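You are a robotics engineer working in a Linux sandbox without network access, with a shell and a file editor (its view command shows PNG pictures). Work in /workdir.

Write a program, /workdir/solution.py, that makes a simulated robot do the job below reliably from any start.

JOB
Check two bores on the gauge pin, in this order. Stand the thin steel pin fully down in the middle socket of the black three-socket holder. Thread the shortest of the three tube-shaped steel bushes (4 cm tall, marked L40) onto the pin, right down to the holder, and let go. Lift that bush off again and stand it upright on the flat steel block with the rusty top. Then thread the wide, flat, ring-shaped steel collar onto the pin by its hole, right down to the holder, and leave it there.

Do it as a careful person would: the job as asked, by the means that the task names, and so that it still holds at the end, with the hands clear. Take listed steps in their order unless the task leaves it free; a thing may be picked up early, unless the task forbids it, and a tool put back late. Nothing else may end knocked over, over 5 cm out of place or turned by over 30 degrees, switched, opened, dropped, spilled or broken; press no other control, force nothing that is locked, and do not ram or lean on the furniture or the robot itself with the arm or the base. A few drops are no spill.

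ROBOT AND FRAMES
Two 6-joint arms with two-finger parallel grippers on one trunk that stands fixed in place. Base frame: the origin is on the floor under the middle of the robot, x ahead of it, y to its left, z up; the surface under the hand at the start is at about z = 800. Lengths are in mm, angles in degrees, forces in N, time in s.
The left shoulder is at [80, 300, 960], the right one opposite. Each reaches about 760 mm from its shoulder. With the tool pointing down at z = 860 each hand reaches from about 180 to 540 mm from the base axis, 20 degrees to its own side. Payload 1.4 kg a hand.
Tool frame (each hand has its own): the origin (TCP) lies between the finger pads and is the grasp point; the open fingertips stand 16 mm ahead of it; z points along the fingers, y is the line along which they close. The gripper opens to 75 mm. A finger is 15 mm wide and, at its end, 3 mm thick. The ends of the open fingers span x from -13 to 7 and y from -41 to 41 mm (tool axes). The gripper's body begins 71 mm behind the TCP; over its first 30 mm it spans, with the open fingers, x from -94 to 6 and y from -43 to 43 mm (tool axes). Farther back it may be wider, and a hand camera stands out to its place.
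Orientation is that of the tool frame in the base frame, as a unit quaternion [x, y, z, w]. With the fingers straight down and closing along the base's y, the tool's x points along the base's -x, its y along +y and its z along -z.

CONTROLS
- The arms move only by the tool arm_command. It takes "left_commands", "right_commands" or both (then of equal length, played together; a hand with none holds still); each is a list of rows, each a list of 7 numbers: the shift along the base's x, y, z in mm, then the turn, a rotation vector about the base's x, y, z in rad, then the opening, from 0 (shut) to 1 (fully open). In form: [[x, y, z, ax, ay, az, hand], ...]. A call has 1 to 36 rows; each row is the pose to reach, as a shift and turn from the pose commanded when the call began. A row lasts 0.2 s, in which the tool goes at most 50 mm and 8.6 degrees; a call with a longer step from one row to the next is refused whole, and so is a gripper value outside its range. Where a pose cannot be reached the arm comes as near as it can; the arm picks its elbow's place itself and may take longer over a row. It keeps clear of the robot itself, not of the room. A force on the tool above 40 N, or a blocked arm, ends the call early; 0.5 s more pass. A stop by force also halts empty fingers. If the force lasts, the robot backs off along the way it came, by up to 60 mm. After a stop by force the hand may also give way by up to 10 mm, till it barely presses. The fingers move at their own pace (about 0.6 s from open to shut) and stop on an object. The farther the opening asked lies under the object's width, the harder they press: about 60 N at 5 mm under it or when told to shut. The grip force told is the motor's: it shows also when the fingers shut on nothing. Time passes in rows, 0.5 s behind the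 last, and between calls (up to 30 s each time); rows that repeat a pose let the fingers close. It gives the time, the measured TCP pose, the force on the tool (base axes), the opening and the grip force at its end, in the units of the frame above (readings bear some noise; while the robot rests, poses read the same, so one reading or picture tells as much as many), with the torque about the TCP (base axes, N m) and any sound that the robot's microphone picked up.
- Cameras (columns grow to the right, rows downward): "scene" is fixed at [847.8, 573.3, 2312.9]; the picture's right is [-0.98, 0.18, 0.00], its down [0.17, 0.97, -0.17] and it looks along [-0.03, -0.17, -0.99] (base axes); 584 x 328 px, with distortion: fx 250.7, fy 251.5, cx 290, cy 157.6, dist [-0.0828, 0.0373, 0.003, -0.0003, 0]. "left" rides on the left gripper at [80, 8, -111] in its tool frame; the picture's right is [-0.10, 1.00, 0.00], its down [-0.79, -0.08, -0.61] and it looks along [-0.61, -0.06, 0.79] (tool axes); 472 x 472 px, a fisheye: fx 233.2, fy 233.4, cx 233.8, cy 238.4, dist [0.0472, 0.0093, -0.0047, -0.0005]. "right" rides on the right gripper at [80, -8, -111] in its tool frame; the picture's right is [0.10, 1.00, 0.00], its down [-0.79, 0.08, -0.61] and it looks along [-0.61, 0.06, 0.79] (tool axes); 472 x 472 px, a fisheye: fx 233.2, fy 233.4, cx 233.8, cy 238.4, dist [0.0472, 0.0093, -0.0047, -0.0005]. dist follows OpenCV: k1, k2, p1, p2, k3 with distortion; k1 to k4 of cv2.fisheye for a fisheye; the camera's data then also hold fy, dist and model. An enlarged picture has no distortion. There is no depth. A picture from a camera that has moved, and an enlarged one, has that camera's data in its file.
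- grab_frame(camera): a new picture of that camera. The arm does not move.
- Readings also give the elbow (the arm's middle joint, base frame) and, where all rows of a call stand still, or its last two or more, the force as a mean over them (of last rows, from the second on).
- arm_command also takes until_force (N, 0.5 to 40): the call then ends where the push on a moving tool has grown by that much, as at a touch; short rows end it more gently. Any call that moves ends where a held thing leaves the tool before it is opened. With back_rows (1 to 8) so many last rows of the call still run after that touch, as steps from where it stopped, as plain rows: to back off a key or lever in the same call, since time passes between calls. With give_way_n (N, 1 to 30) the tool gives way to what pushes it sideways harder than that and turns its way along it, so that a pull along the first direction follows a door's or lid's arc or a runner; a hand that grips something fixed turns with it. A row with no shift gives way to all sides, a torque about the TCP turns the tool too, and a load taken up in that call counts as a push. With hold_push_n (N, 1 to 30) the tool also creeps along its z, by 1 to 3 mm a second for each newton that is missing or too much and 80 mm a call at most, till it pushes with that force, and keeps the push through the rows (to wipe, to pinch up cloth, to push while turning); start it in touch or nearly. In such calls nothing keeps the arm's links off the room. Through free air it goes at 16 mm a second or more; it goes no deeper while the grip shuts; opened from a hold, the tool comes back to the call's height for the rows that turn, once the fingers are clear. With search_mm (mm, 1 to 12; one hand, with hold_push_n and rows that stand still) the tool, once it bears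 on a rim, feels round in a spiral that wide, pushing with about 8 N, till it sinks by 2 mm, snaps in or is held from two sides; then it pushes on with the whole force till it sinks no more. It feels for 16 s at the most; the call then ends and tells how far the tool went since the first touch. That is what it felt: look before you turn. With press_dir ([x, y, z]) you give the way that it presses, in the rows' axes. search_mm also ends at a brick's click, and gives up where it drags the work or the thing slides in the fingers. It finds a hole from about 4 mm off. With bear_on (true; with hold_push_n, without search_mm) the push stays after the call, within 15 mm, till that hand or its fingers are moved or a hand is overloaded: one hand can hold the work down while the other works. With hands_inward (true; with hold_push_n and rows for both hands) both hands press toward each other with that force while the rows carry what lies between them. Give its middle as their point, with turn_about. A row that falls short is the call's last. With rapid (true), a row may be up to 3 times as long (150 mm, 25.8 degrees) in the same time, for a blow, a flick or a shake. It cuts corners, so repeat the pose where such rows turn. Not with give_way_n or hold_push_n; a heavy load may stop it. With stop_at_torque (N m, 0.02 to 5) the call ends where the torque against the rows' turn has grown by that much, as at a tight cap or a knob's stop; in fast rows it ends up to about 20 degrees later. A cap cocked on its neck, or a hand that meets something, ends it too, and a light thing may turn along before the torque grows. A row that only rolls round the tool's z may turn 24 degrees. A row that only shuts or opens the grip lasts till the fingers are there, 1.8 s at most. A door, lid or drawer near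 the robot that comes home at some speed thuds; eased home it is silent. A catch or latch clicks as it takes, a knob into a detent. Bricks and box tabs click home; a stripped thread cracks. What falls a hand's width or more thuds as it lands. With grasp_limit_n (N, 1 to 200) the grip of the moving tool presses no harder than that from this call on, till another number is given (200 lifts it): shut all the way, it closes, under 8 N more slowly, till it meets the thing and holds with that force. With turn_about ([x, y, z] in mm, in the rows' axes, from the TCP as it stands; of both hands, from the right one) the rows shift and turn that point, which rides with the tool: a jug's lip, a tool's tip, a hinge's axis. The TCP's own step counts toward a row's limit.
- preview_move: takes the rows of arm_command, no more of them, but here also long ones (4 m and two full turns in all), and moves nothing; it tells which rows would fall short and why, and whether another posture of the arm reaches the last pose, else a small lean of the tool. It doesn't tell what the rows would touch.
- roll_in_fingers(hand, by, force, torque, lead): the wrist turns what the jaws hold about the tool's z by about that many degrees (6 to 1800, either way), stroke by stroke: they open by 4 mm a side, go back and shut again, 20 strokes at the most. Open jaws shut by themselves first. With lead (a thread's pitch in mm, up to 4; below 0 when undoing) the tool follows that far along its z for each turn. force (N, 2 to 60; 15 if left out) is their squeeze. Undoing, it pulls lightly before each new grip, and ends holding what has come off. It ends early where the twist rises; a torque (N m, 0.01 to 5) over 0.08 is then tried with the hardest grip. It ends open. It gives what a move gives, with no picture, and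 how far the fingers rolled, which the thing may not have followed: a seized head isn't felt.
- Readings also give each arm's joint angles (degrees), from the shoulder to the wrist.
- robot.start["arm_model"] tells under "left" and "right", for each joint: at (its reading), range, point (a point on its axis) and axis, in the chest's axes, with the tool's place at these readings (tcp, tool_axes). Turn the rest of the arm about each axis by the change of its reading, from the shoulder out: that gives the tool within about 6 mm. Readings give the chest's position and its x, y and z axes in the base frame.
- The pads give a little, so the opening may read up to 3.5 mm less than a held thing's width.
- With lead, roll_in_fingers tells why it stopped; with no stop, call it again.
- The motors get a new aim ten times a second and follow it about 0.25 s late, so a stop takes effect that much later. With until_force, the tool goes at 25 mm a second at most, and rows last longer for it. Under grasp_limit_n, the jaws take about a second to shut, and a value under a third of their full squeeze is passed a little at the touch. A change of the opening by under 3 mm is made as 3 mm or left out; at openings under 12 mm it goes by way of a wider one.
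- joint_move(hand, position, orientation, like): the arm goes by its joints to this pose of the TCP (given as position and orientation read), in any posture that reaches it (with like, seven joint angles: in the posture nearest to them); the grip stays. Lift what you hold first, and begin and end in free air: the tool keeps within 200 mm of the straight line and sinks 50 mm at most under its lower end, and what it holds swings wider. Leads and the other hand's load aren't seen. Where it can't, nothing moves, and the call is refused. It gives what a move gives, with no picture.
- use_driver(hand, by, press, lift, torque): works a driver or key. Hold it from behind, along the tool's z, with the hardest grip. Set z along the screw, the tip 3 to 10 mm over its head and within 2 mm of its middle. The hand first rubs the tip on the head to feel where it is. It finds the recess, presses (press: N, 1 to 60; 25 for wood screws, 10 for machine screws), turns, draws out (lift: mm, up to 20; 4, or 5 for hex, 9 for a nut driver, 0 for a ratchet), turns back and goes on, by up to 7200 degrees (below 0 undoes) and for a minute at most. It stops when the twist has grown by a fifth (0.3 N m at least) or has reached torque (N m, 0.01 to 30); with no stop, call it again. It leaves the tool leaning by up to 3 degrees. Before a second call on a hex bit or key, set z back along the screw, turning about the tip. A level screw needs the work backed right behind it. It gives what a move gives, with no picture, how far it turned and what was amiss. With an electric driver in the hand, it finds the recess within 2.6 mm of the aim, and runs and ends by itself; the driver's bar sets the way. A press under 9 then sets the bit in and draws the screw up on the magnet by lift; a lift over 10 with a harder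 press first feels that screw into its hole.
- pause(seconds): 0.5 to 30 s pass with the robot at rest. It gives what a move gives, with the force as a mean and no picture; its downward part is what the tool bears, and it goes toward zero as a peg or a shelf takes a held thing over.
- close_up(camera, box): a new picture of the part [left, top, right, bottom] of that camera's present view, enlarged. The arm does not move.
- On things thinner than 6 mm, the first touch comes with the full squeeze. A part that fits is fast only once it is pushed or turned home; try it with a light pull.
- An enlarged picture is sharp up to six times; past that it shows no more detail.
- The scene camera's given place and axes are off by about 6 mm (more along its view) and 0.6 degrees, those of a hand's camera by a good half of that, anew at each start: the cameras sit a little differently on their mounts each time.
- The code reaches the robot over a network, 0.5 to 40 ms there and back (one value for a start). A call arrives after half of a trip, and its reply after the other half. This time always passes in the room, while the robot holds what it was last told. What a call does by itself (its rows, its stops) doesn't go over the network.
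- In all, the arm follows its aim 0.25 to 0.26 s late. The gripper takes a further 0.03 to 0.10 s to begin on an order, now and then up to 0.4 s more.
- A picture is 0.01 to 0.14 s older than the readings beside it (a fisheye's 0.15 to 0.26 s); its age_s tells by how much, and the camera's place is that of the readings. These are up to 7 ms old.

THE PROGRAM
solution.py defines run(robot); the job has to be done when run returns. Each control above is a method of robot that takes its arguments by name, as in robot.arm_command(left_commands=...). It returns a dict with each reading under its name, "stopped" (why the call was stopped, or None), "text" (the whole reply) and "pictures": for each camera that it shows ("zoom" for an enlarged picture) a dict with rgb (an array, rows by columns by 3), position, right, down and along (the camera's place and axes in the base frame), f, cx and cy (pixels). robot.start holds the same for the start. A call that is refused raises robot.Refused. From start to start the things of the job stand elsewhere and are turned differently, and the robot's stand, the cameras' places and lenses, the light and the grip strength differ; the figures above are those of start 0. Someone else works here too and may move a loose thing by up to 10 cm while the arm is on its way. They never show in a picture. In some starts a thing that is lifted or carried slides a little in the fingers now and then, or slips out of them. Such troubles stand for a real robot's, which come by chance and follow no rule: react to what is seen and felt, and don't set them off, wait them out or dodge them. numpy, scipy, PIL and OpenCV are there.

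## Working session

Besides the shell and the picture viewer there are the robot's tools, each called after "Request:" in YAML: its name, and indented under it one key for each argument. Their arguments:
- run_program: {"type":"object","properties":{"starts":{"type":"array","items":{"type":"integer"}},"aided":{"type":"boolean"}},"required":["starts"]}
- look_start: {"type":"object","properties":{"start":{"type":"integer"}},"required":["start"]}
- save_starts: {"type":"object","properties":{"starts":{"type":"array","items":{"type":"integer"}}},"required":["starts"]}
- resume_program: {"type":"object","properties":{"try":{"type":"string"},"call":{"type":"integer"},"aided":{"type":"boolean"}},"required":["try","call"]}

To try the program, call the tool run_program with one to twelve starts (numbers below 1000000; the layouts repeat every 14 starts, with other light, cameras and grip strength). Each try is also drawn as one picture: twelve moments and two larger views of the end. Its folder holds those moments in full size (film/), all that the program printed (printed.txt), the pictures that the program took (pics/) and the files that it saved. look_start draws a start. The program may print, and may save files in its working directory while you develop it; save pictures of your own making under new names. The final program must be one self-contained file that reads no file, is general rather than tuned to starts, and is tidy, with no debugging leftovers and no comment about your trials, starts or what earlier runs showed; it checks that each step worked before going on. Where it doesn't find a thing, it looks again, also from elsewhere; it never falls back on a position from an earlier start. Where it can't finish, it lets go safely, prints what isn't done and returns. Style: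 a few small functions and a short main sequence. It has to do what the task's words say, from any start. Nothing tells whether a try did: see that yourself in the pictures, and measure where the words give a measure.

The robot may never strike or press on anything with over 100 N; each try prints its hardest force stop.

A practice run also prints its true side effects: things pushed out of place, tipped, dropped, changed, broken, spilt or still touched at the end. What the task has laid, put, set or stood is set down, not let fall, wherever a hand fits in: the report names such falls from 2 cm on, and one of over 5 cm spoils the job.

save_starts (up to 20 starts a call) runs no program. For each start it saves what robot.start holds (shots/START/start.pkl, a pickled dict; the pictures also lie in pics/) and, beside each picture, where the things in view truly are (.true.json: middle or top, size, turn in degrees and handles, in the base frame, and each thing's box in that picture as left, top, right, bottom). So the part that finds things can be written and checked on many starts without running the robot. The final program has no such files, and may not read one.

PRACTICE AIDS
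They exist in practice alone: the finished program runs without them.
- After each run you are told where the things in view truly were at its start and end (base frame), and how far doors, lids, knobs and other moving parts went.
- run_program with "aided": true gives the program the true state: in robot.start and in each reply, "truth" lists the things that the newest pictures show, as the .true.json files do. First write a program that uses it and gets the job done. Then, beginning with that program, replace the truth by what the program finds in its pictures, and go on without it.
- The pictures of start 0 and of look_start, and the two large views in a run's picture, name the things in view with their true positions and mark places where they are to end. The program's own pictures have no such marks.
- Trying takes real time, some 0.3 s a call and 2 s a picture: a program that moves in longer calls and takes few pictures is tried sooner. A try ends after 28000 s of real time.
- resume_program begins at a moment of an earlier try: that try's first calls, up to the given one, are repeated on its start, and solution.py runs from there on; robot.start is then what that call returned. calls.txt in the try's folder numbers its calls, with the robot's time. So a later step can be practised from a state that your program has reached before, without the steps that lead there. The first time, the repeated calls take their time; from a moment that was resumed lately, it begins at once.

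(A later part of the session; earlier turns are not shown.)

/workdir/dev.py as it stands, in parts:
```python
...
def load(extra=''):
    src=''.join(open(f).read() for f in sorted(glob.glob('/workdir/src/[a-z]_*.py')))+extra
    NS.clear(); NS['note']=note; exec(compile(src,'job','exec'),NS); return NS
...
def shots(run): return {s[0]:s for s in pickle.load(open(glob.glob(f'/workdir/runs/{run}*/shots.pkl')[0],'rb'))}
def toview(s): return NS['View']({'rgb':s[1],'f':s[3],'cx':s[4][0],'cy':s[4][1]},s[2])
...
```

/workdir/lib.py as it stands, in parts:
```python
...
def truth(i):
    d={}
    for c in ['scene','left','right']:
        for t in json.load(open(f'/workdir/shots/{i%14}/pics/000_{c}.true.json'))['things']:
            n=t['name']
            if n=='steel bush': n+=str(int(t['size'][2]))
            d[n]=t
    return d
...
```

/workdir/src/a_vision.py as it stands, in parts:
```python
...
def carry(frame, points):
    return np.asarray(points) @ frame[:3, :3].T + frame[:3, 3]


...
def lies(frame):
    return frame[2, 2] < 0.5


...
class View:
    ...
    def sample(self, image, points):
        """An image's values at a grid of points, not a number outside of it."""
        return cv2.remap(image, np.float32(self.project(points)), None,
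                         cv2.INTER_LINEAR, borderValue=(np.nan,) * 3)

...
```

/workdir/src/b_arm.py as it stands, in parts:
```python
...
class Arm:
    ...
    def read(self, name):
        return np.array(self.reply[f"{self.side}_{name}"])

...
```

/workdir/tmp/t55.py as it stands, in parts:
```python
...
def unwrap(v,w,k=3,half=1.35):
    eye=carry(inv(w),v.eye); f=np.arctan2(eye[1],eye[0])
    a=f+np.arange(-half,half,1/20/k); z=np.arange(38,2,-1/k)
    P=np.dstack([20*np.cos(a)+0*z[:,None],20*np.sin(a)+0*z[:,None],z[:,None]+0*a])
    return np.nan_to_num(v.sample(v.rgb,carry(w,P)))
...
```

```bash
cd /workdir && cat src/d_steps.py && cat build.py dev.py tmp/wrapper.py tmp/wrapper_drop.py
```

```text
# ---------------------------------------------------------------- handling

def approach(bench, arm, shape, grip):
    """Bring the open fingers round a thing; returns the thing's pose for this grip."""
    arm.gap = gap_for(shape, grip)
    arm.travel(bench.best_pose(arm, shape, bench.where(shape), grip)[1])
    bench.spot(arm, bench.seats[shape][0] if shape in bench.seats else shape)
    where = bench.where(shape)
    _, goal = bench.best_pose(arm, shape, where, grip)
    top = where[2, 3] + (shape.radius if lies(where) else shape.height)
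    arm.reach(moved(goal, UP * (top + 28 - goal[2, 3])))
    bench.look(arm, shape)
    for allowed in (20, 8, 5, 0):
        arm.reach(goal)
        bench.look(arm, shape)
        miss = norm(arm.pose[:3, 3] - goal[:3, 3])
        note("grasp error", arm.pose[:3, 3] - goal[:3, 3])
        if miss < 2.5:
            return goal @ grip
        if miss > allowed:
            break
    arm.failures += 1
    raise Trouble(f"the fingers don't get round the {shape.name}")


def pick(bench, shape, target):
    """Take a thing with the arm and grip that suit its target; returns the arm."""
    loose, expected = shape not in bench.seats, bench.where(shape)
    if lies(expected):
        target = bench.refuge = bench.rescue(shape, expected)
    cost, arm, grip = bench.plan(shape, expected, target)
    note("plan", shape.name, arm.side, cost, "pitch", pitch_of(grip), target[:3, 3].round(), lies(target))
    try:
        if cost > 100:
            raise Trouble(f"no hand gets at the {shape.name}")
        where = approach(bench, arm, shape, grip)
        if shape is BUSH and loose and not lies(where) and is_longer(arm, where):
            raise Trouble("this bush is one of the longer two")
        arm.held, arm.grip = shape, inv(arm.pose) @ where
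        arm.jaws(0)
        note("width", arm.read("gripper_width"))
        if not arm.holds():
            raise Trouble(f"missed the {shape.name}")
    except Trouble:
        if shape in bench.places:
            bench.misses.append((shape, expected))
        raise
    finally:
        bench.forget(shape)
    if loose and not lies(where):
        bench.refuge = upright(*where[:2, 3])
        bench.vacant.setdefault(shape, bench.refuge)
    if shape is BUSH:
        bench.misses += [(BUSH, at) for _, at in bench.others] * 4
    start = arm.pose
    for rise in () if loose else (4, 9, 15, 22, 30, 38):  # short steps keep the bore off the pin
        arm.follow(moved(start, UP * rise), step=5)
        note("rise", arm.pose[:3, 3] - start[:3, 3])
    arm.follow(arm.aloft(arm.pose), step=10)
    return arm


def is_longer(arm, where):
    """Whether the bush between the open fingers looks more like one of the longer two."""
    things = [(bush, moved(where, UP * (BUSH.height - bush.height))) for bush in BUSHES]
    view = arm.view(things, 5)
    qualities = [view.fit(bush, at, (1, 1))[0] for bush, at in things]
    note("lengths", np.array(qualities), view=view, fits=things[:1])
    return max(qualities) > qualities[0] + 0.01


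def check_grip(arm):
    """Find the held thing in the fingers, where it may have slid."""
    view = arm.view([(arm.held, arm.load)], 20)
    quality, seen = view.find(arm.held, arm.load, (4, 6), 18)
    note("grip", quality, view=view, fits=[(arm.held, seen)], diff=(arm.load, seen))
    if quality < FOUND:
        raise Trouble(f"can't see the {arm.held.name} in the fingers")
    arm.grip = inv(arm.pose) @ seen


def lower(bench, arm, base, foot, entry, room):
    """Lower the held thing's foot to a point in short steps, steering by sight.

    It passes the height of entry only within room mm of the middle.
    """
    for _ in range(30):
        bench.look(arm, base)
        height, aside, push = arm.load[2, 3], apart(arm.load, pose(foot)), arm.read("force")[2]
        note("lower", arm.load[:3, 3] - foot, np.degrees(arm.load[:2, 2]), arm.read("force"))
        if height - foot[2] < (5 if push > 6 else 2) and aside < room + 3:
            return
        if push > 12:
            break
        if height < entry - 2:
            goal = max(height - 12, foot[2] - 1)
        elif aside < room:
            goal = max(height - 10, min(entry + 2, height - 4), foot[2] - 1)
        else:
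            goal = min(height, max(height - 10, (height + entry + 4) / 2))
        grip = leaned(arm.held, arm.grip, pose(foot))
        arm.follow(pose([*foot[:2], goal], righted(arm.pose @ grip)[:3, :3]) @ inv(grip), step=5)
    raise Trouble(f"the {arm.held.name} doesn't go down on the {base.name}")


def dip(bench, arm, mouth, inward):
    """Slide the leaning pin's low edge along the socket's mouth till it catches."""
    offset = arm.offset  # it changes as far as the holder is dragged along
    for _ in range(14):
        miss = mouth - arm.load[:3, 3]
        short, height = miss @ inward, -miss[2]
        note("dip", np.array([short, miss @ arm.pose[:3, 1], height]), arm.read("force"))
        note("drag", arm.offset - offset)
        if height < -0.5 and short < 1 - height / 2:
            return
        if short < -0.8 or norm(arm.offset - offset) > 12:
            break
        ahead = min(2, 4 - short) if height < 1.5 else -short
        shift = miss * [1, 1, 0] + ahead * inward - UP * (height + 1 if height > 1.2 else 0.7)
        arm.follow(moved(arm.pose, shift), step=2)
        bench.look(arm, HOLDER, load=False)
    raise Trouble("the pin doesn't catch in the socket")


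def sink(bench, arm, mouth, floor):
    """Right the dipped pin about the socket's mouth and let it down."""
    for drop in (2, 3, 4, 5, 6, 6, 5, 4, 3):
        left = arm.load[2, 3] - floor
        if left < 1 or arm.load[2, 3] > mouth[2] + 1:
            break
        righting = turn_between(arm.load, righted(arm.load))
        righting /= max(1, norm(righting) / np.radians(4))
        shares = np.linspace(0, 1, int(norm(righting) / 0.025) + 2)[1:]
        arm.follow(*(moved(swung(arm.pose, mouth, righting * share), -UP * min(drop, left + 1) * share)
                     for share in shares), step=2)
        bench.look(arm, HOLDER, load=False)
        note("sink", arm.load[:3, 3] - mouth, np.degrees(arm.load[:2, 2]), arm.read("force"))
    if arm.load[2, 3] > mouth[2] - 10:
        raise Trouble("the pin doesn't go down its socket")


def let_go(arm):
    gap, arm.held = gap_for(arm.held, arm.grip), None
    arm.jaws(gap)
    arm.follow(arm.aloft(arm.pose), step=10)


def put(bench, arm, base, height):
    shape = arm.held
    check_grip(arm)
    above = moved(bench.where(base), UP * height)
    arm.travel(bench.best_pose(arm, shape, above, leaned(shape, arm.grip, above))[1])
    bench.spot(arm, base)
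    check_grip(arm)
    seat = bench.where(base)[:3, 3] + UP * height
    if shape is PIN:
        mouth, inward = seat + UP * (base.height - height), np.cross(UP, arm.pose[:3, 1])
        lower(bench, arm, base, mouth - 4.5 * inward + 0.7 * UP, mouth[2], 2.5)
        dip(bench, arm, mouth, inward)
        sink(bench, arm, mouth, seat[2])
    elif base is HOLDER:
        lower(bench, arm, base, seat, bench.where(PIN)[2, 3] + PIN.height, (shape.bore - PIN.radius) / 2)
    else:
        lower(bench, arm, base, seat, seat[2], 4)
    arm.follow(moved(arm.pose, UP * max(-5, seat[2] - 2 - arm.load[2, 3])), step=2)
    bench.seats[shape] = base, height
    let_go(arm)
    check_seat(bench, arm, shape)


def check_seat(bench, arm, shape):
    """See that a thing stands fully down where it was put."""
    base, height = bench.seats[shape]
    shown = Tube(shape.name, shape.tone, shape.radius, shape.bore, shape.height + height - base.height)
    for _ in range(3):
        view = arm.view([(base, bench.where(base)), (shape, bench.where(shape))], 20)
        top = view.find(base, bench.where(base), (6, 3), 20)[1] @ pose(UP * base.height)
        quality, seen = view.find(shown, top, (3, 0.5), 15)
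        note("seat", shape.name, quality, view=view, fits=[(shown, seen)], diff=(top, seen))
        x, y, z = (inv(top) @ seen)[:3, 3]
        if quality > 0.5 and abs(z) < 5 and np.hypot(x, y) < max(0, shape.bore - PIN.radius) + 5:
            return
        arm.follow(moved(arm.pose, 15 * UP))
        arm.rest()
    if quality > 0.5 and z > 0:
        bench.seats[shape] = base, height + z
    raise Trouble(f"the {shape.name} doesn't stand right on the {base.name}")


def recover(arm):
    """Get clear of the things after trouble, keeping hold of what is still in the fingers."""
    arm.offset, arm.lean = np.zeros(3), np.eye(3)
    arm.rest()
    if arm.held and not arm.holds():
        let_go(arm)
    else:
        arm.follow(arm.aloft(arm.pose), step=10)


def set_aside(bench, arm):
    """Leave the held thing on a free spot of the table, lowering it by feel."""
    shape, spot = arm.held, bench.refuge
    for look in (True, False):
        _, goal = bench.best_pose(arm, shape, spot, leaned(shape, arm.grip, spot))
        arm.travel(goal)
        if look:
            check_grip(arm)
    arm.reach(moved(goal, 18 * UP))
    for _ in range(10):
        arm.follow(pose([*goal[:2, 3], arm.pose[2, 3] - 4], goal[:3, :3]), step=2)
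        note("aside", arm.pose[:3, 3] - goal[:3, 3], np.degrees(arm.load[:2, 2]), arm.read("force"))
        if arm.read("force")[2] > 3.5:
            break
    bench.places[shape] = spot
    let_go(arm)


# ------------------------------------------------------------------ the job

def transfer(bench, shape, base, height):
    """Take a thing and stand it so high over a base's foot; a poor grip is changed on the table."""
    arm = next((arm for arm in bench.arms if arm.held), None)
    if not arm or base not in bench.places:
        bench.survey(shape, base)
    for _ in range(3):
        arm = arm or pick(bench, shape, moved(bench.where(base), UP * height))
        if -15 < pitch_of(arm.grip) < 52:
            return put(bench, arm, base, height)
        set_aside(bench, arm)
        arm.park()
        arm = None
    raise Trouble(f"no good grip on the {shape.name}")


def begin(bench):
    for arm in bench.arms:
        arm.park()
        arm.calibrate()


def finish(bench):
    for arm in bench.arms:
        recover(arm)
        if arm.held:
            set_aside(bench, arm)
        arm.park()


def persist(bench, action, *arguments):
    """Try an action a few times, clearing up after trouble; tells whether it worked."""
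    bench.before = None
    for arm in bench.arms:
        arm.failures = 0
    for attempt in range(8):
        try:
            for arm in bench.arms if attempt else ():
                recover(arm)
            action(bench, *arguments)
            return True
        except (Trouble, bench.robot.Refused) as trouble:
            print(f"Trouble: {trouble}")
            note("TROUBLE", trouble)
    return False


STEPS = [("stand the pin in the middle socket", PIN, HOLDER, 6),
         ("thread the L40 bush onto the pin", BUSH, HOLDER, HOLDER.height),
         ("stand that bush on the block", BUSH, BLOCK, BLOCK.height),
         ("thread the collar onto the pin", COLLAR, HOLDER, HOLDER.height)]


def run(robot):
    bench, steps = Bench(robot), list(STEPS)
    persist(bench, begin)
    while steps and persist(bench, transfer, *steps[0][1:]):
        steps.pop(0)
    persist(bench, finish)
    print("Not done: " + "; ".join(step[0] for step in steps) if steps else "Done.")
"""concatenate src/ into a self-contained solution.py without the note() calls"""
import glob,ast
src=''.join(open(f).read() for f in sorted(glob.glob('/workdir/src/[a-z]_*.py')))
lines=[l for l in src.split('\n') if not l.strip().startswith('note(')]
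out='\n'.join(lines); ast.parse(out); assert 'note(' not in out
open('/workdir/solution.py','w').write(out); print(len(lines),'lines; longest',max(map(len,lines)))
"""development harness: loads src/*.py into one namespace with a note() logger"""
import sys,time,pickle,glob,numpy as np,cv2
np.set_printoptions(precision=2, suppress=True, linewidth=200)
NS={}; SHOTS=[]; STATE={'n':0,'clock':0}
def fmt(a): return '%.2f'%a if isinstance(a,(float,np.floating)) else str(a)
def note(*a,quiet=False,view=None,fits=(),diff=None,diffs=()):
    if quiet: return
    out=[fmt(x) for x in a]
    for w,s in list(diffs)+([diff] if diff else []):
        out.append('d%s r%s'%((s[:3,3]-w[:3,3]).round(1),np.degrees(NS['turn_between'](w,s)).round(1)))
    if view is not None:
        im=view.rgb.astype(np.uint8).copy()
        for sh,w in fits:
            for u,v in view.outline(sh,w)[1]:
                if abs(u)+abs(v)<1e4: cv2.circle(im,(int(u*8),int(v*8)),6,(0,255,0),-1,cv2.LINE_AA,3)
        cv2.putText(im,'%d %s'%(STATE['n'],' '.join(out[:3]))[:40],(4,14),0,.5,(255,255,0)); cv2.imwrite('v%03d.jpg'%STATE['n'],im[:,:,::-1])
        SHOTS.append((STATE['n'],view.rgb.astype(np.uint8),view.camera,view.f,view.centre,[(sh.name,w) for sh,w in fits],[w for w,_ in list(diffs)+([diff] if diff else [])]))
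    print('[%d %.0fs]'%(STATE['n'],STATE['clock']),*out,file=open('notes.txt','a'))
def load(extra=''):
    src=''.join(open(f).read() for f in sorted(glob.glob('/workdir/src/[a-z]_*.py')))+extra
    NS.clear(); NS['note']=note; exec(compile(src,'job','exec'),NS); return NS
class Rec:
    def __init__(s,robot):
        s.r=robot; s.start=robot.start; s.log=[('start',{},robot.start)]; s.Refused=robot.Refused; STATE['n']=0; SHOTS.clear()
    def __getattr__(s,n):
        f=getattr(s.r,n)
        def g(**k):
            t=time.time(); r=f(**k); STATE[n]=STATE.get(n,0)+time.time()-t; STATE['n']+=1; STATE['clock']=r.get('clock',STATE['clock'])
            s.log.append((n,k,{a:b for a,b in r.items() if a!='pictures' or k.get('camera')=='scene'})); return r
        return g
    def save(s):
        pickle.dump(s.log,open('log.pkl','wb')); pickle.dump(SHOTS,open('shots.pkl','wb'))
def shots(run): return {s[0]:s for s in pickle.load(open(glob.glob(f'/workdir/runs/{run}*/shots.pkl')[0],'rb'))}
def toview(s): return NS['View']({'rgb':s[1],'f':s[3],'cx':s[4][0],'cy':s[4][1]},s[2])
def shape(name): return next(v for v in [*NS.values(),*NS['BUSHES']] if getattr(v,'name',None)==name)
def crop(v,fits,centre,half,k):
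    u,w=v.project(np.array(centre)).astype(int); P=np.pad(v.rgb.astype(np.uint8),((half*2,)*2,(half*2,)*2,(0,0)))
    im=cv2.resize(P[w+half:w+3*half,u+half:u+3*half],None,fx=k,fy=k,interpolation=cv2.INTER_CUBIC)
    for sh,O in fits:
        for a,b in (v.outline(sh,O)[1]-[u-half,w-half]+.5)*k-.5: cv2.circle(im,(int(a*8),int(b*8)),8,(0,255,0),-1,cv2.LINE_AA,3)
    return im
import sys; sys.path.insert(0,'/workdir')
import dev,time
NS=dev.load()
def run(robot):
    R=dev.Rec(robot); t=time.time()
    try: NS['run'](R)
    finally: R.save(); print(round(time.time()-t),dev.STATE['n'])
import sys; sys.path.insert(0,'/workdir')
import dev,time,numpy as np
NS=dev.load()
real=NS['put']; todo=[]
def put(bench,arm,base,height):
    if arm.held in todo:
        todo.remove(arm.held)
        rng=np.random.default_rng(int(abs(arm.read('position')[0])*10))
        v=arm.pose[:3,1]*-0.35+np.cross(arm.pose[:3,1],[0,0,1])*rng.uniform(-.5,.5)
        if arm.held is NS['BUSH']: v=v/np.linalg.norm(v)*1.2
        arm.follow(NS['moved'](arm.pose,[0,0,-45 if arm.held is NS['PIN'] else -15],v)); arm.jaws(75); arm.rest()
        raise NS['Trouble']('test drop')
    real(bench,arm,base,height)
NS['put']=put
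def run(robot):
    todo[:]=[NS['PIN'],NS['BUSH']]; NS['STEPS'][2:]=[]
    R=dev.Rec(robot); t=time.time()
    try: NS['run'](R)
    finally: R.save(); print(round(time.time()-t),dev.STATE['n'])
```

```bash
cd /workdir && cat tmp/t55.py && echo ------- && cat tmp/t56.py && echo ------ && cat tmp/t25.py && echo ----- && cat tmp/t34.py && echo ---- && cat tmp/resume.py tmp/brief.sh tmp/show.py ed.py && ls runs | tail -30
```

```text
"""unwrap the bush's side in recorded hand pictures"""
import sys,glob,re,pickle,os; sys.path.insert(0,'/workdir')
import dev,lib
globals().update(dev.load())
def unwrap(v,w,k=3,half=1.35):
    eye=carry(inv(w),v.eye); f=np.arctan2(eye[1],eye[0])
    a=f+np.arange(-half,half,1/20/k); z=np.arange(38,2,-1/k)
    P=np.dstack([20*np.cos(a)+0*z[:,None],20*np.sin(a)+0*z[:,None],z[:,None]+0*a])
    return np.nan_to_num(v.sample(v.rgb,carry(w,P)))
if __name__=='__main__':
  ims=[]
  for d in sorted(glob.glob('runs/03[03]_start*')):
    t=open(d+'/notes.txt').read(); S=dev.shots(os.path.basename(d))
    for n in re.findall(r'\[(\d+) \S+ lengths',t):
        s=S[int(n)]; im=np.uint8(unwrap(dev.toview(s),s[5][0][1])); cv2.putText(im,d[-2:]+'/'+n,(2,12),0,.4,(255,255,0)); ims.append(im)
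  while len(ims)%7: ims.append(ims[0]*0)
  cv2.imwrite('tmp/a.png',np.vstack([np.hstack(ims[i:i+7]) for i in range(0,len(ims),7)])[:,:,::-1])
-------
import sys; sys.path.insert(0,'/workdir'); sys.path.insert(0,'/workdir/tmp')
from t25 import *
import dev; dev.NS['note']=lambda *a,**k:None
s=dev.shots('033_start75')[110]; b=Bench(R)
b.places={dev.shape(n):w for n,w in s[5]}; b.others=[(LONG_BUSH,upright(*p)) for p in [[577.0, 231.0], [611.0, -171.0], [578.0, -258.0]]]; b.seats[PIN]=(HOLDER,6)
w=b.places[BUSH]; print(middle(BUSH,w),np.degrees(yaw_of(w,2)),np.degrees(yaw_of(b.places[BLOCK])))
for tg in (upright(450,200),lying(BUSH,450,200,0)):
  for g in grips(BUSH,w,tg):
    for arm in b.arms:
        c,goal=b.best_pose(arm,BUSH,w,g); P=carry(goal,hand_points(gap_for(BUSH,g)))
        print(arm.side[0],'p%4.0f'%pitch_of(g),'ends' if abs(g[1,2])>.7 else 'dia ','c%4.0f strain%4.0f'%(c,arm.strain(goal[None])[0]),{o.name[:3]:round(o.distance(carry(inv(at),P)).min()) for o,at in b.obstacles(BUSH) if o.distance(carry(inv(at),P)).min()<15})
------
import sys,pickle; sys.path.insert(0,'/workdir')
import dev,lib,time
globals().update(dev.load())
class R: start=pickle.load(open('shots/0/start.pkl','rb'))
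names={HOLDER:'pin holder',BLOCK:'flat steel block',PIN:'gauge pin',COLLAR:'steel collar',BUSH:'steel bush40',STUB:'flanged stub'}
def bench(i):
    T=lib.truth(i); b=Bench(R)
    b.places={s:upright(*T[n]['centre'][:2],np.radians(T[n]['yaw'])) for s,n in names.items() if n in T}
    b.others=[(BUSHES[-1],upright(*T[n]['centre'][:2])) for n in ('steel bush50','steel bush60')]
    return b
if __name__=='__main__':
  for i in range(14):
    b=bench(i); out=[]; t=time.time()
    for _,s,base,h in STEPS:
        tg=moved(b.where(base),UP*h); _,arm,grip=b.plan(s,b.where(s),tg)
        c1,g1=b.best_pose(arm,s,b.where(s),grip); c2,g2=b.best_pose(arm,s,tg,leaned(s,grip,tg))
        out.append('%s p%2.0f %4.1f %4.1f y%4.0f%4.0f'%(arm.side[0],np.degrees(np.arccos(-grip[2,2])),c1,c2,np.degrees(yaw_of(g1)+np.pi*2)%360-180,np.degrees(yaw_of(g2)+np.pi*2)%360-180))
        b.forget(s); b.seats[s]=(base,h)
    print('%2d'%i,' | '.join(out),round(time.time()-t))
-----
import sys; sys.path.insert(0,'/workdir'); sys.path.insert(0,'/workdir/tmp')
from t25 import *
import dev; dev.NS['note']=lambda *a,**k:None
rng=np.random.default_rng(0)
for i in range(int(sys.argv[1]),14,2):
  for (_,s,base,h) in STEPS[:2]:
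    b=bench(i); out=[]
    b.vacant={x:b.places[x] for x in {PIN,s}}
    p=b.places[s][:2,3]
    if s is BUSH: b.forget(PIN); b.seats[PIN]=(HOLDER,6)
    for yaw in range(0,180,36):
        w=b.places[s]=lying(s,*p,np.radians(yaw))
        tg=b.rescue(s,w); c,arm,grip=b.plan(s,w,tg)
        out.append('%s%3.0f %4.0f %s'%(arm.side[0],pitch_of(grip),c,'L%3.0f'%min(b.plan(s,tg,b.roomy(s,v))[0] for v in b.vacant.values()) if lies(tg) else '    '))
    print('%2d %-4s'%(i,s.name[:4]),p.round(),' |'.join(out),flush=True)
----
"""helpers to go on from a moment of an earlier try"""
import pickle,glob,sys,time,numpy as np
sys.path.insert(0,'/workdir')
import dev
def setup(robot,run,NS,first=0):
    log=pickle.load(open(glob.glob(f'/workdir/runs/{run}*/log.pkl')[0],'rb'))
    R=dev.Rec(robot); R.start=log[0][2]; R.log[0]=log[0]
    idx=[i for i,l in enumerate(log) if l[1].get('camera')=='scene' and i>=first]
    class Old:
        start=R.start
        def close_up(s,**k): return log[idx.pop(0)][2]
    bench=NS['Bench'](R); bench.before=NS['scene_view'](Old())
    for l in log[1:]:
        if l[1].get('camera')=='scene': R.log.append(l)
        elif len(R.log)>1: break
    for arm in bench.arms: arm.rest(); arm.jaws(75); arm.rest(); arm.calibrate()
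    return R,bench
#!/bin/bash
# brief notes of a run between two call numbers
awk -v a=${2:-0} -v b=${3:-9999} '{n=substr($1,2)+0; if(n>=a&&n<=b) print}' runs/$1*/notes.txt | grep -v -E "\] (fallen|lower|dip|sink|total|rise|aside)" | sed -E "s/'(holder|block|collar|bush L40)': \[[-0-9., ]*\],? ?//g; s/\"stub's flange\": \[[-0-9., ]*\],? ?//; s/\} \[\[.*/}/; s/ +/ /g; s/; the commanded.*//" | cut -c1-120
import sys,glob,os; sys.path.insert(0,'/workdir')
from lib import *
d=sorted(glob.glob(f'runs/{sys.argv[1]}*'))[-1]
fs=sorted(glob.glob(d+'/v*.jpg'))
if sys.argv[2:]: fs=[f for f in fs if os.path.basename(f)[1:4].lstrip('0') in sys.argv[2:]]
ims=[cv2.imread(f)[:,:,::-1] for f in fs]; ims=[i for i in ims if i.shape[1]<600 or len(ims)<3]
sheet(ims,min(4,len(ims)),'tmp/a.png',0.75)
def edit(f,*pairs):
    s=open(f).read()
    for a,b in pairs:
        assert a in s,a
        s=s.replace(a,b)
    open(f,'w').write(s)
025_start58
025_start62
025_start65
026_start51
027_start51
028_start51
029_start0
029_start1
029_start21
029_start24
030_start66
030_start67
030_start68
030_start69
030_start70
030_start71
030_start72
030_start73
031_start67
031_start70
031_start72
031_start73
033_start74
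033_start75
033_start76
033_start77
033_start78
033_start79
033_start87
033_start91
```

```bash
cd /workdir && python tmp/t55.py && python tmp/t56.py
```

```text
[437.68  47.72 820.  ] 138.12657243002803 135.96918515551081
l p -50 dia  c 239 strain   0 {'hol': -4, 'blo': -2}
r p -50 dia  c 296 strain   5 {'hol': -4, 'blo': -2}
l p -45 dia  c 247 strain   1 {'hol': -5, 'blo': -3}
r p -45 dia  c 306 strain   8 {'hol': -5, 'blo': -3}
l p -90 dia  c 204 strain   1 {'hol': 5, 'blo': -2}
r p -90 dia  c 183 strain   8 {'hol': 5, 'blo': -2}
l p -90 ends c 116 strain   0 {'pin': 8, 'hol': 2, 'blo': 6}
r p -90 ends c 229 strain  75 {'pin': 8, 'hol': 2, 'blo': 6}
l p -75 dia  c 118 strain   0 {'hol': 3, 'blo': -1}
r p -75 dia  c 280 strain   4 {'hol': 3, 'blo': -1}
l p -90 ends c 137 strain   0 {'pin': 6, 'hol': -5}
r p -90 ends c 236 strain   1 {'pin': -2, 'hol': 0, 'blo': 12}
l p -60 dia  c 224 strain   0 {'hol': 0, 'blo': -2}
r p -60 dia  c 272 strain   3 {'hol': 0, 'blo': -2}
l p -90 ends c 148 strain   1 {'pin': 3, 'hol': -3, 'blo': 15}
r p -90 ends c 231 strain   0 {'pin': -2, 'hol': -2}
l p -45 dia  c 237 strain   0 {'hol': -2, 'blo': -3}
r p -45 dia  c 301 strain   6 {'hol': -2, 'blo': -3}
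l p -90 ends c 231 strain   0 {'pin': 2, 'hol': -4}
r p -90 ends c 229 strain   0 {'pin': 2, 'hol': -4}
```

View /workdir/tmp/a.png

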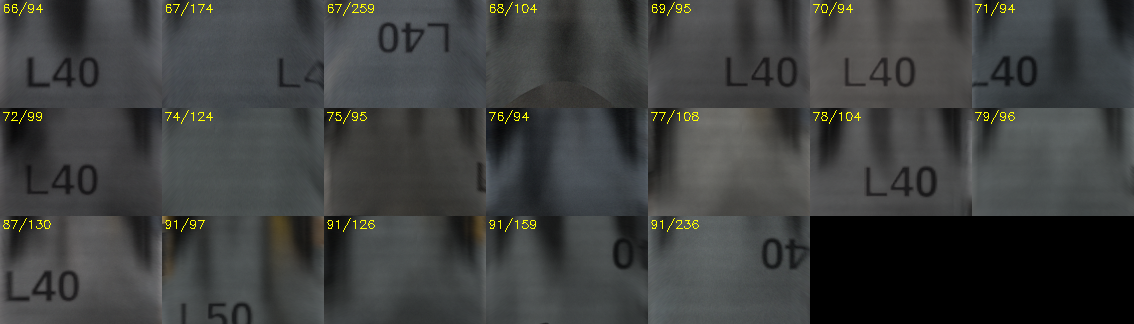

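```bash
cd /workdir && cat > tmp/t57.py <<'E'
import sys,glob,re,pickle,os; sys.path.insert(0,'/workdir')
import dev,lib,numpy as np
globals().update(dev.load())
rows=[]
for d in sorted(glob.glob('runs/0[23]*_start*')):
    if not os.path.exists(d+'/log.pkl') or not os.path.exists(d+'/notes.txt'): continue
    L=open(d+'/notes.txt').read().split('\n'); log=None; first=False
    for l in L:
        m=re.search(r'plan (.*) (left|right) (\S+) pitch (\S+)',l)
        if m: name,side,p=m[1],m[2],float(m[4]); first=True
        m=re.search(r'\[(\d+) .*grasp error \[(.*)\]',l)
        if m and first:
            first=False
            log=log or pickle.load(open(d+'/log.pkl','rb')); n=int(m[1])
            while f'{side}_orientation' not in log[n][2]: n-=1
            R=Rotation.from_quat(log[n][2][f'{side}_orientation']).as_matrix()
            e=np.array(m[2].split(),float)
            rows.append((name,p,(R.T@e)[1],norm(e)))
for sel,t in ((lambda r:r[1]>=0,'standing'),(lambda r:r[1]<0,'lying')):
    y=np.abs([r[2] for r in rows if sel(r)]); print(t,len(y),np.percentile(y,[50,80,90,95,100]))
s=pickle.load(open('shots/0/start.pkl','rb')); print(s['arm_model']['left']['range'],s['arm_model']['left']['at'])
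for i in range(14):
    T=lib.truth(i); print(i,{k[-6:]:np.round(T[k]['centre'][:2]).astype(int).tolist() for k in T if k in('gauge pin','steel bush40','pin holder','flat steel block','steel collar')})
E
python tmp/t57.py
```

```text
standing 150 [0.6  1.29 1.62 2.06 2.79]
lying 29 [ 2.13  3.23  5.2   6.53 10.24]
[[-148.0, 173.0], [-88.0, 118.0], [0.0, 0.0], [2.0, 175.0], [-88.0, 88.0], [2.0, 178.0], [-118.0, 118.0]] [0.01, 26.72, 0.0, 93.08, 59.62, 89.6, -0.28]
0 {'ge pin': [478, 142], 'bush40': [485, 2], ' block': [573, 157], 'collar': [339, -143], 'holder': [430, 118]}
1 {'ge pin': [526, 228], 'bush40': [458, -21], ' block': [545, 38], 'collar': [430, -97], 'holder': [380, 128]}
2 {'ge pin': [447, 123], 'bush40': [545, -68], ' block': [485, 27], 'collar': [395, -267], 'holder': [380, 11]}
3 {'ge pin': [572, 290], 'bush40': [645, -31], ' block': [559, 157], 'collar': [488, -17], 'holder': [480, 133]}
4 {'ge pin': [390, 141], 'bush40': [410, -190], ' block': [540, 28], 'collar': [362, -95], 'holder': [358, 20]}
5 {'ge pin': [471, 229], 'bush40': [456, -27], ' block': [483, 77], 'collar': [404, -105], 'holder': [380, 46]}
6 {'ge pin': [555, 208], 'bush40': [597, -36], ' block': [522, 128], 'collar': [462, -99], 'holder': [430, 85]}
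7 {'ge pin': [555, 142], 'bush40': [584, -115], ' block': [562, -17], 'collar': [403, -188], 'holder': [430, 45]}
8 {'ge pin': [557, 298], 'bush40': [551, 18], ' block': [621, 142], 'collar': [444, -54], 'holder': [480, 122]}
9 {'ge pin': [453, 156], 'bush40': [516, -88], ' block': [569, 71], 'collar': [429, -204], 'holder': [419, 70]}
10 {'ge pin': [487, 126], 'bush40': [439, -8], ' block': [542, -79], 'collar': [402, -191], 'holder': [379, 20]}
11 {'ge pin': [448, 149], 'bush40': [489, -189], ' block': [543, -38], 'collar': [376, -192], 'holder': [430, -34]}
12 {'ge pin': [489, 211], 'bush40': [522, -75], ' block': [528, 111], 'collar': [404, -151], 'holder': [426, 70]}
13 {'ge pin': [495, 127], 'bush40': [497, -87], ' block': [607, -7], 'collar': [469, -168], 'holder': [430, 73]}
```

```bash
cd /workdir && cp -r src tmp/src_v5 && cat > tmp/t58.py <<'E'
"""label statistics in recorded hand pictures of the standing bush"""
import sys,glob,re,pickle,os; sys.path.insert(0,'/workdir'); sys.path.insert(0,'/workdir/tmp')
import dev,lib
globals().update(dev.load())
from t55 import unwrap
def ink(v,w):
    side=carry(w,BUSH.side(carry(inv(w),v.eye)))
    g=np.log(np.nan_to_num(v.sample(v.smooth,side)).mean(2)+1)
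    g=cv2.blur(g,(2,1))
    b=cv2.morphologyEx(g,cv2.MORPH_BLACKHAT,np.ones((6,1)))
    rows=(b**2).mean(1)
    return np.sqrt(rows[3:16].mean())*100,np.sqrt(rows[-16:-3].mean())*100
ims=[]
kind=sys.argv[1]
for d in sorted(glob.glob('runs/0[23]*_start*')):
    if not os.path.exists(d+'/shots.pkl') or not os.path.exists(d+'/notes.txt'): continue
    t=open(d+'/notes.txt').read(); S=dev.shots(os.path.basename(d))
    for n in re.findall(r'\[(\d+) \S+ '+kind,t):
        s=S[int(n)]; v=dev.toview(s); w=s[5][0][1]
        lo,hi=ink(v,w)
        im=np.uint8(np.clip(unwrap(v,w,2,1.0)*1.5,0,255)); im=np.pad(im,((12,2),(1,1),(0,0)))
        cv2.putText(im,'%.1f %.1f%s'%(lo,hi,' L'*int(lies(w))),(2,10),0,.38,(255,255,0)); ims.append((lo-hi,im))
ims=[i for _,i in sorted(ims,key=lambda x:x[0])]; print(len(ims))
while len(ims)%14: ims.append(ims[0]*0)
cv2.imwrite('tmp/a.png',np.vstack([np.hstack(ims[i:i+14]) for i in range(0,len(ims),14)])[:,:,::-1])
E
python tmp/t58.py "spot bush"
```

```text
62
```

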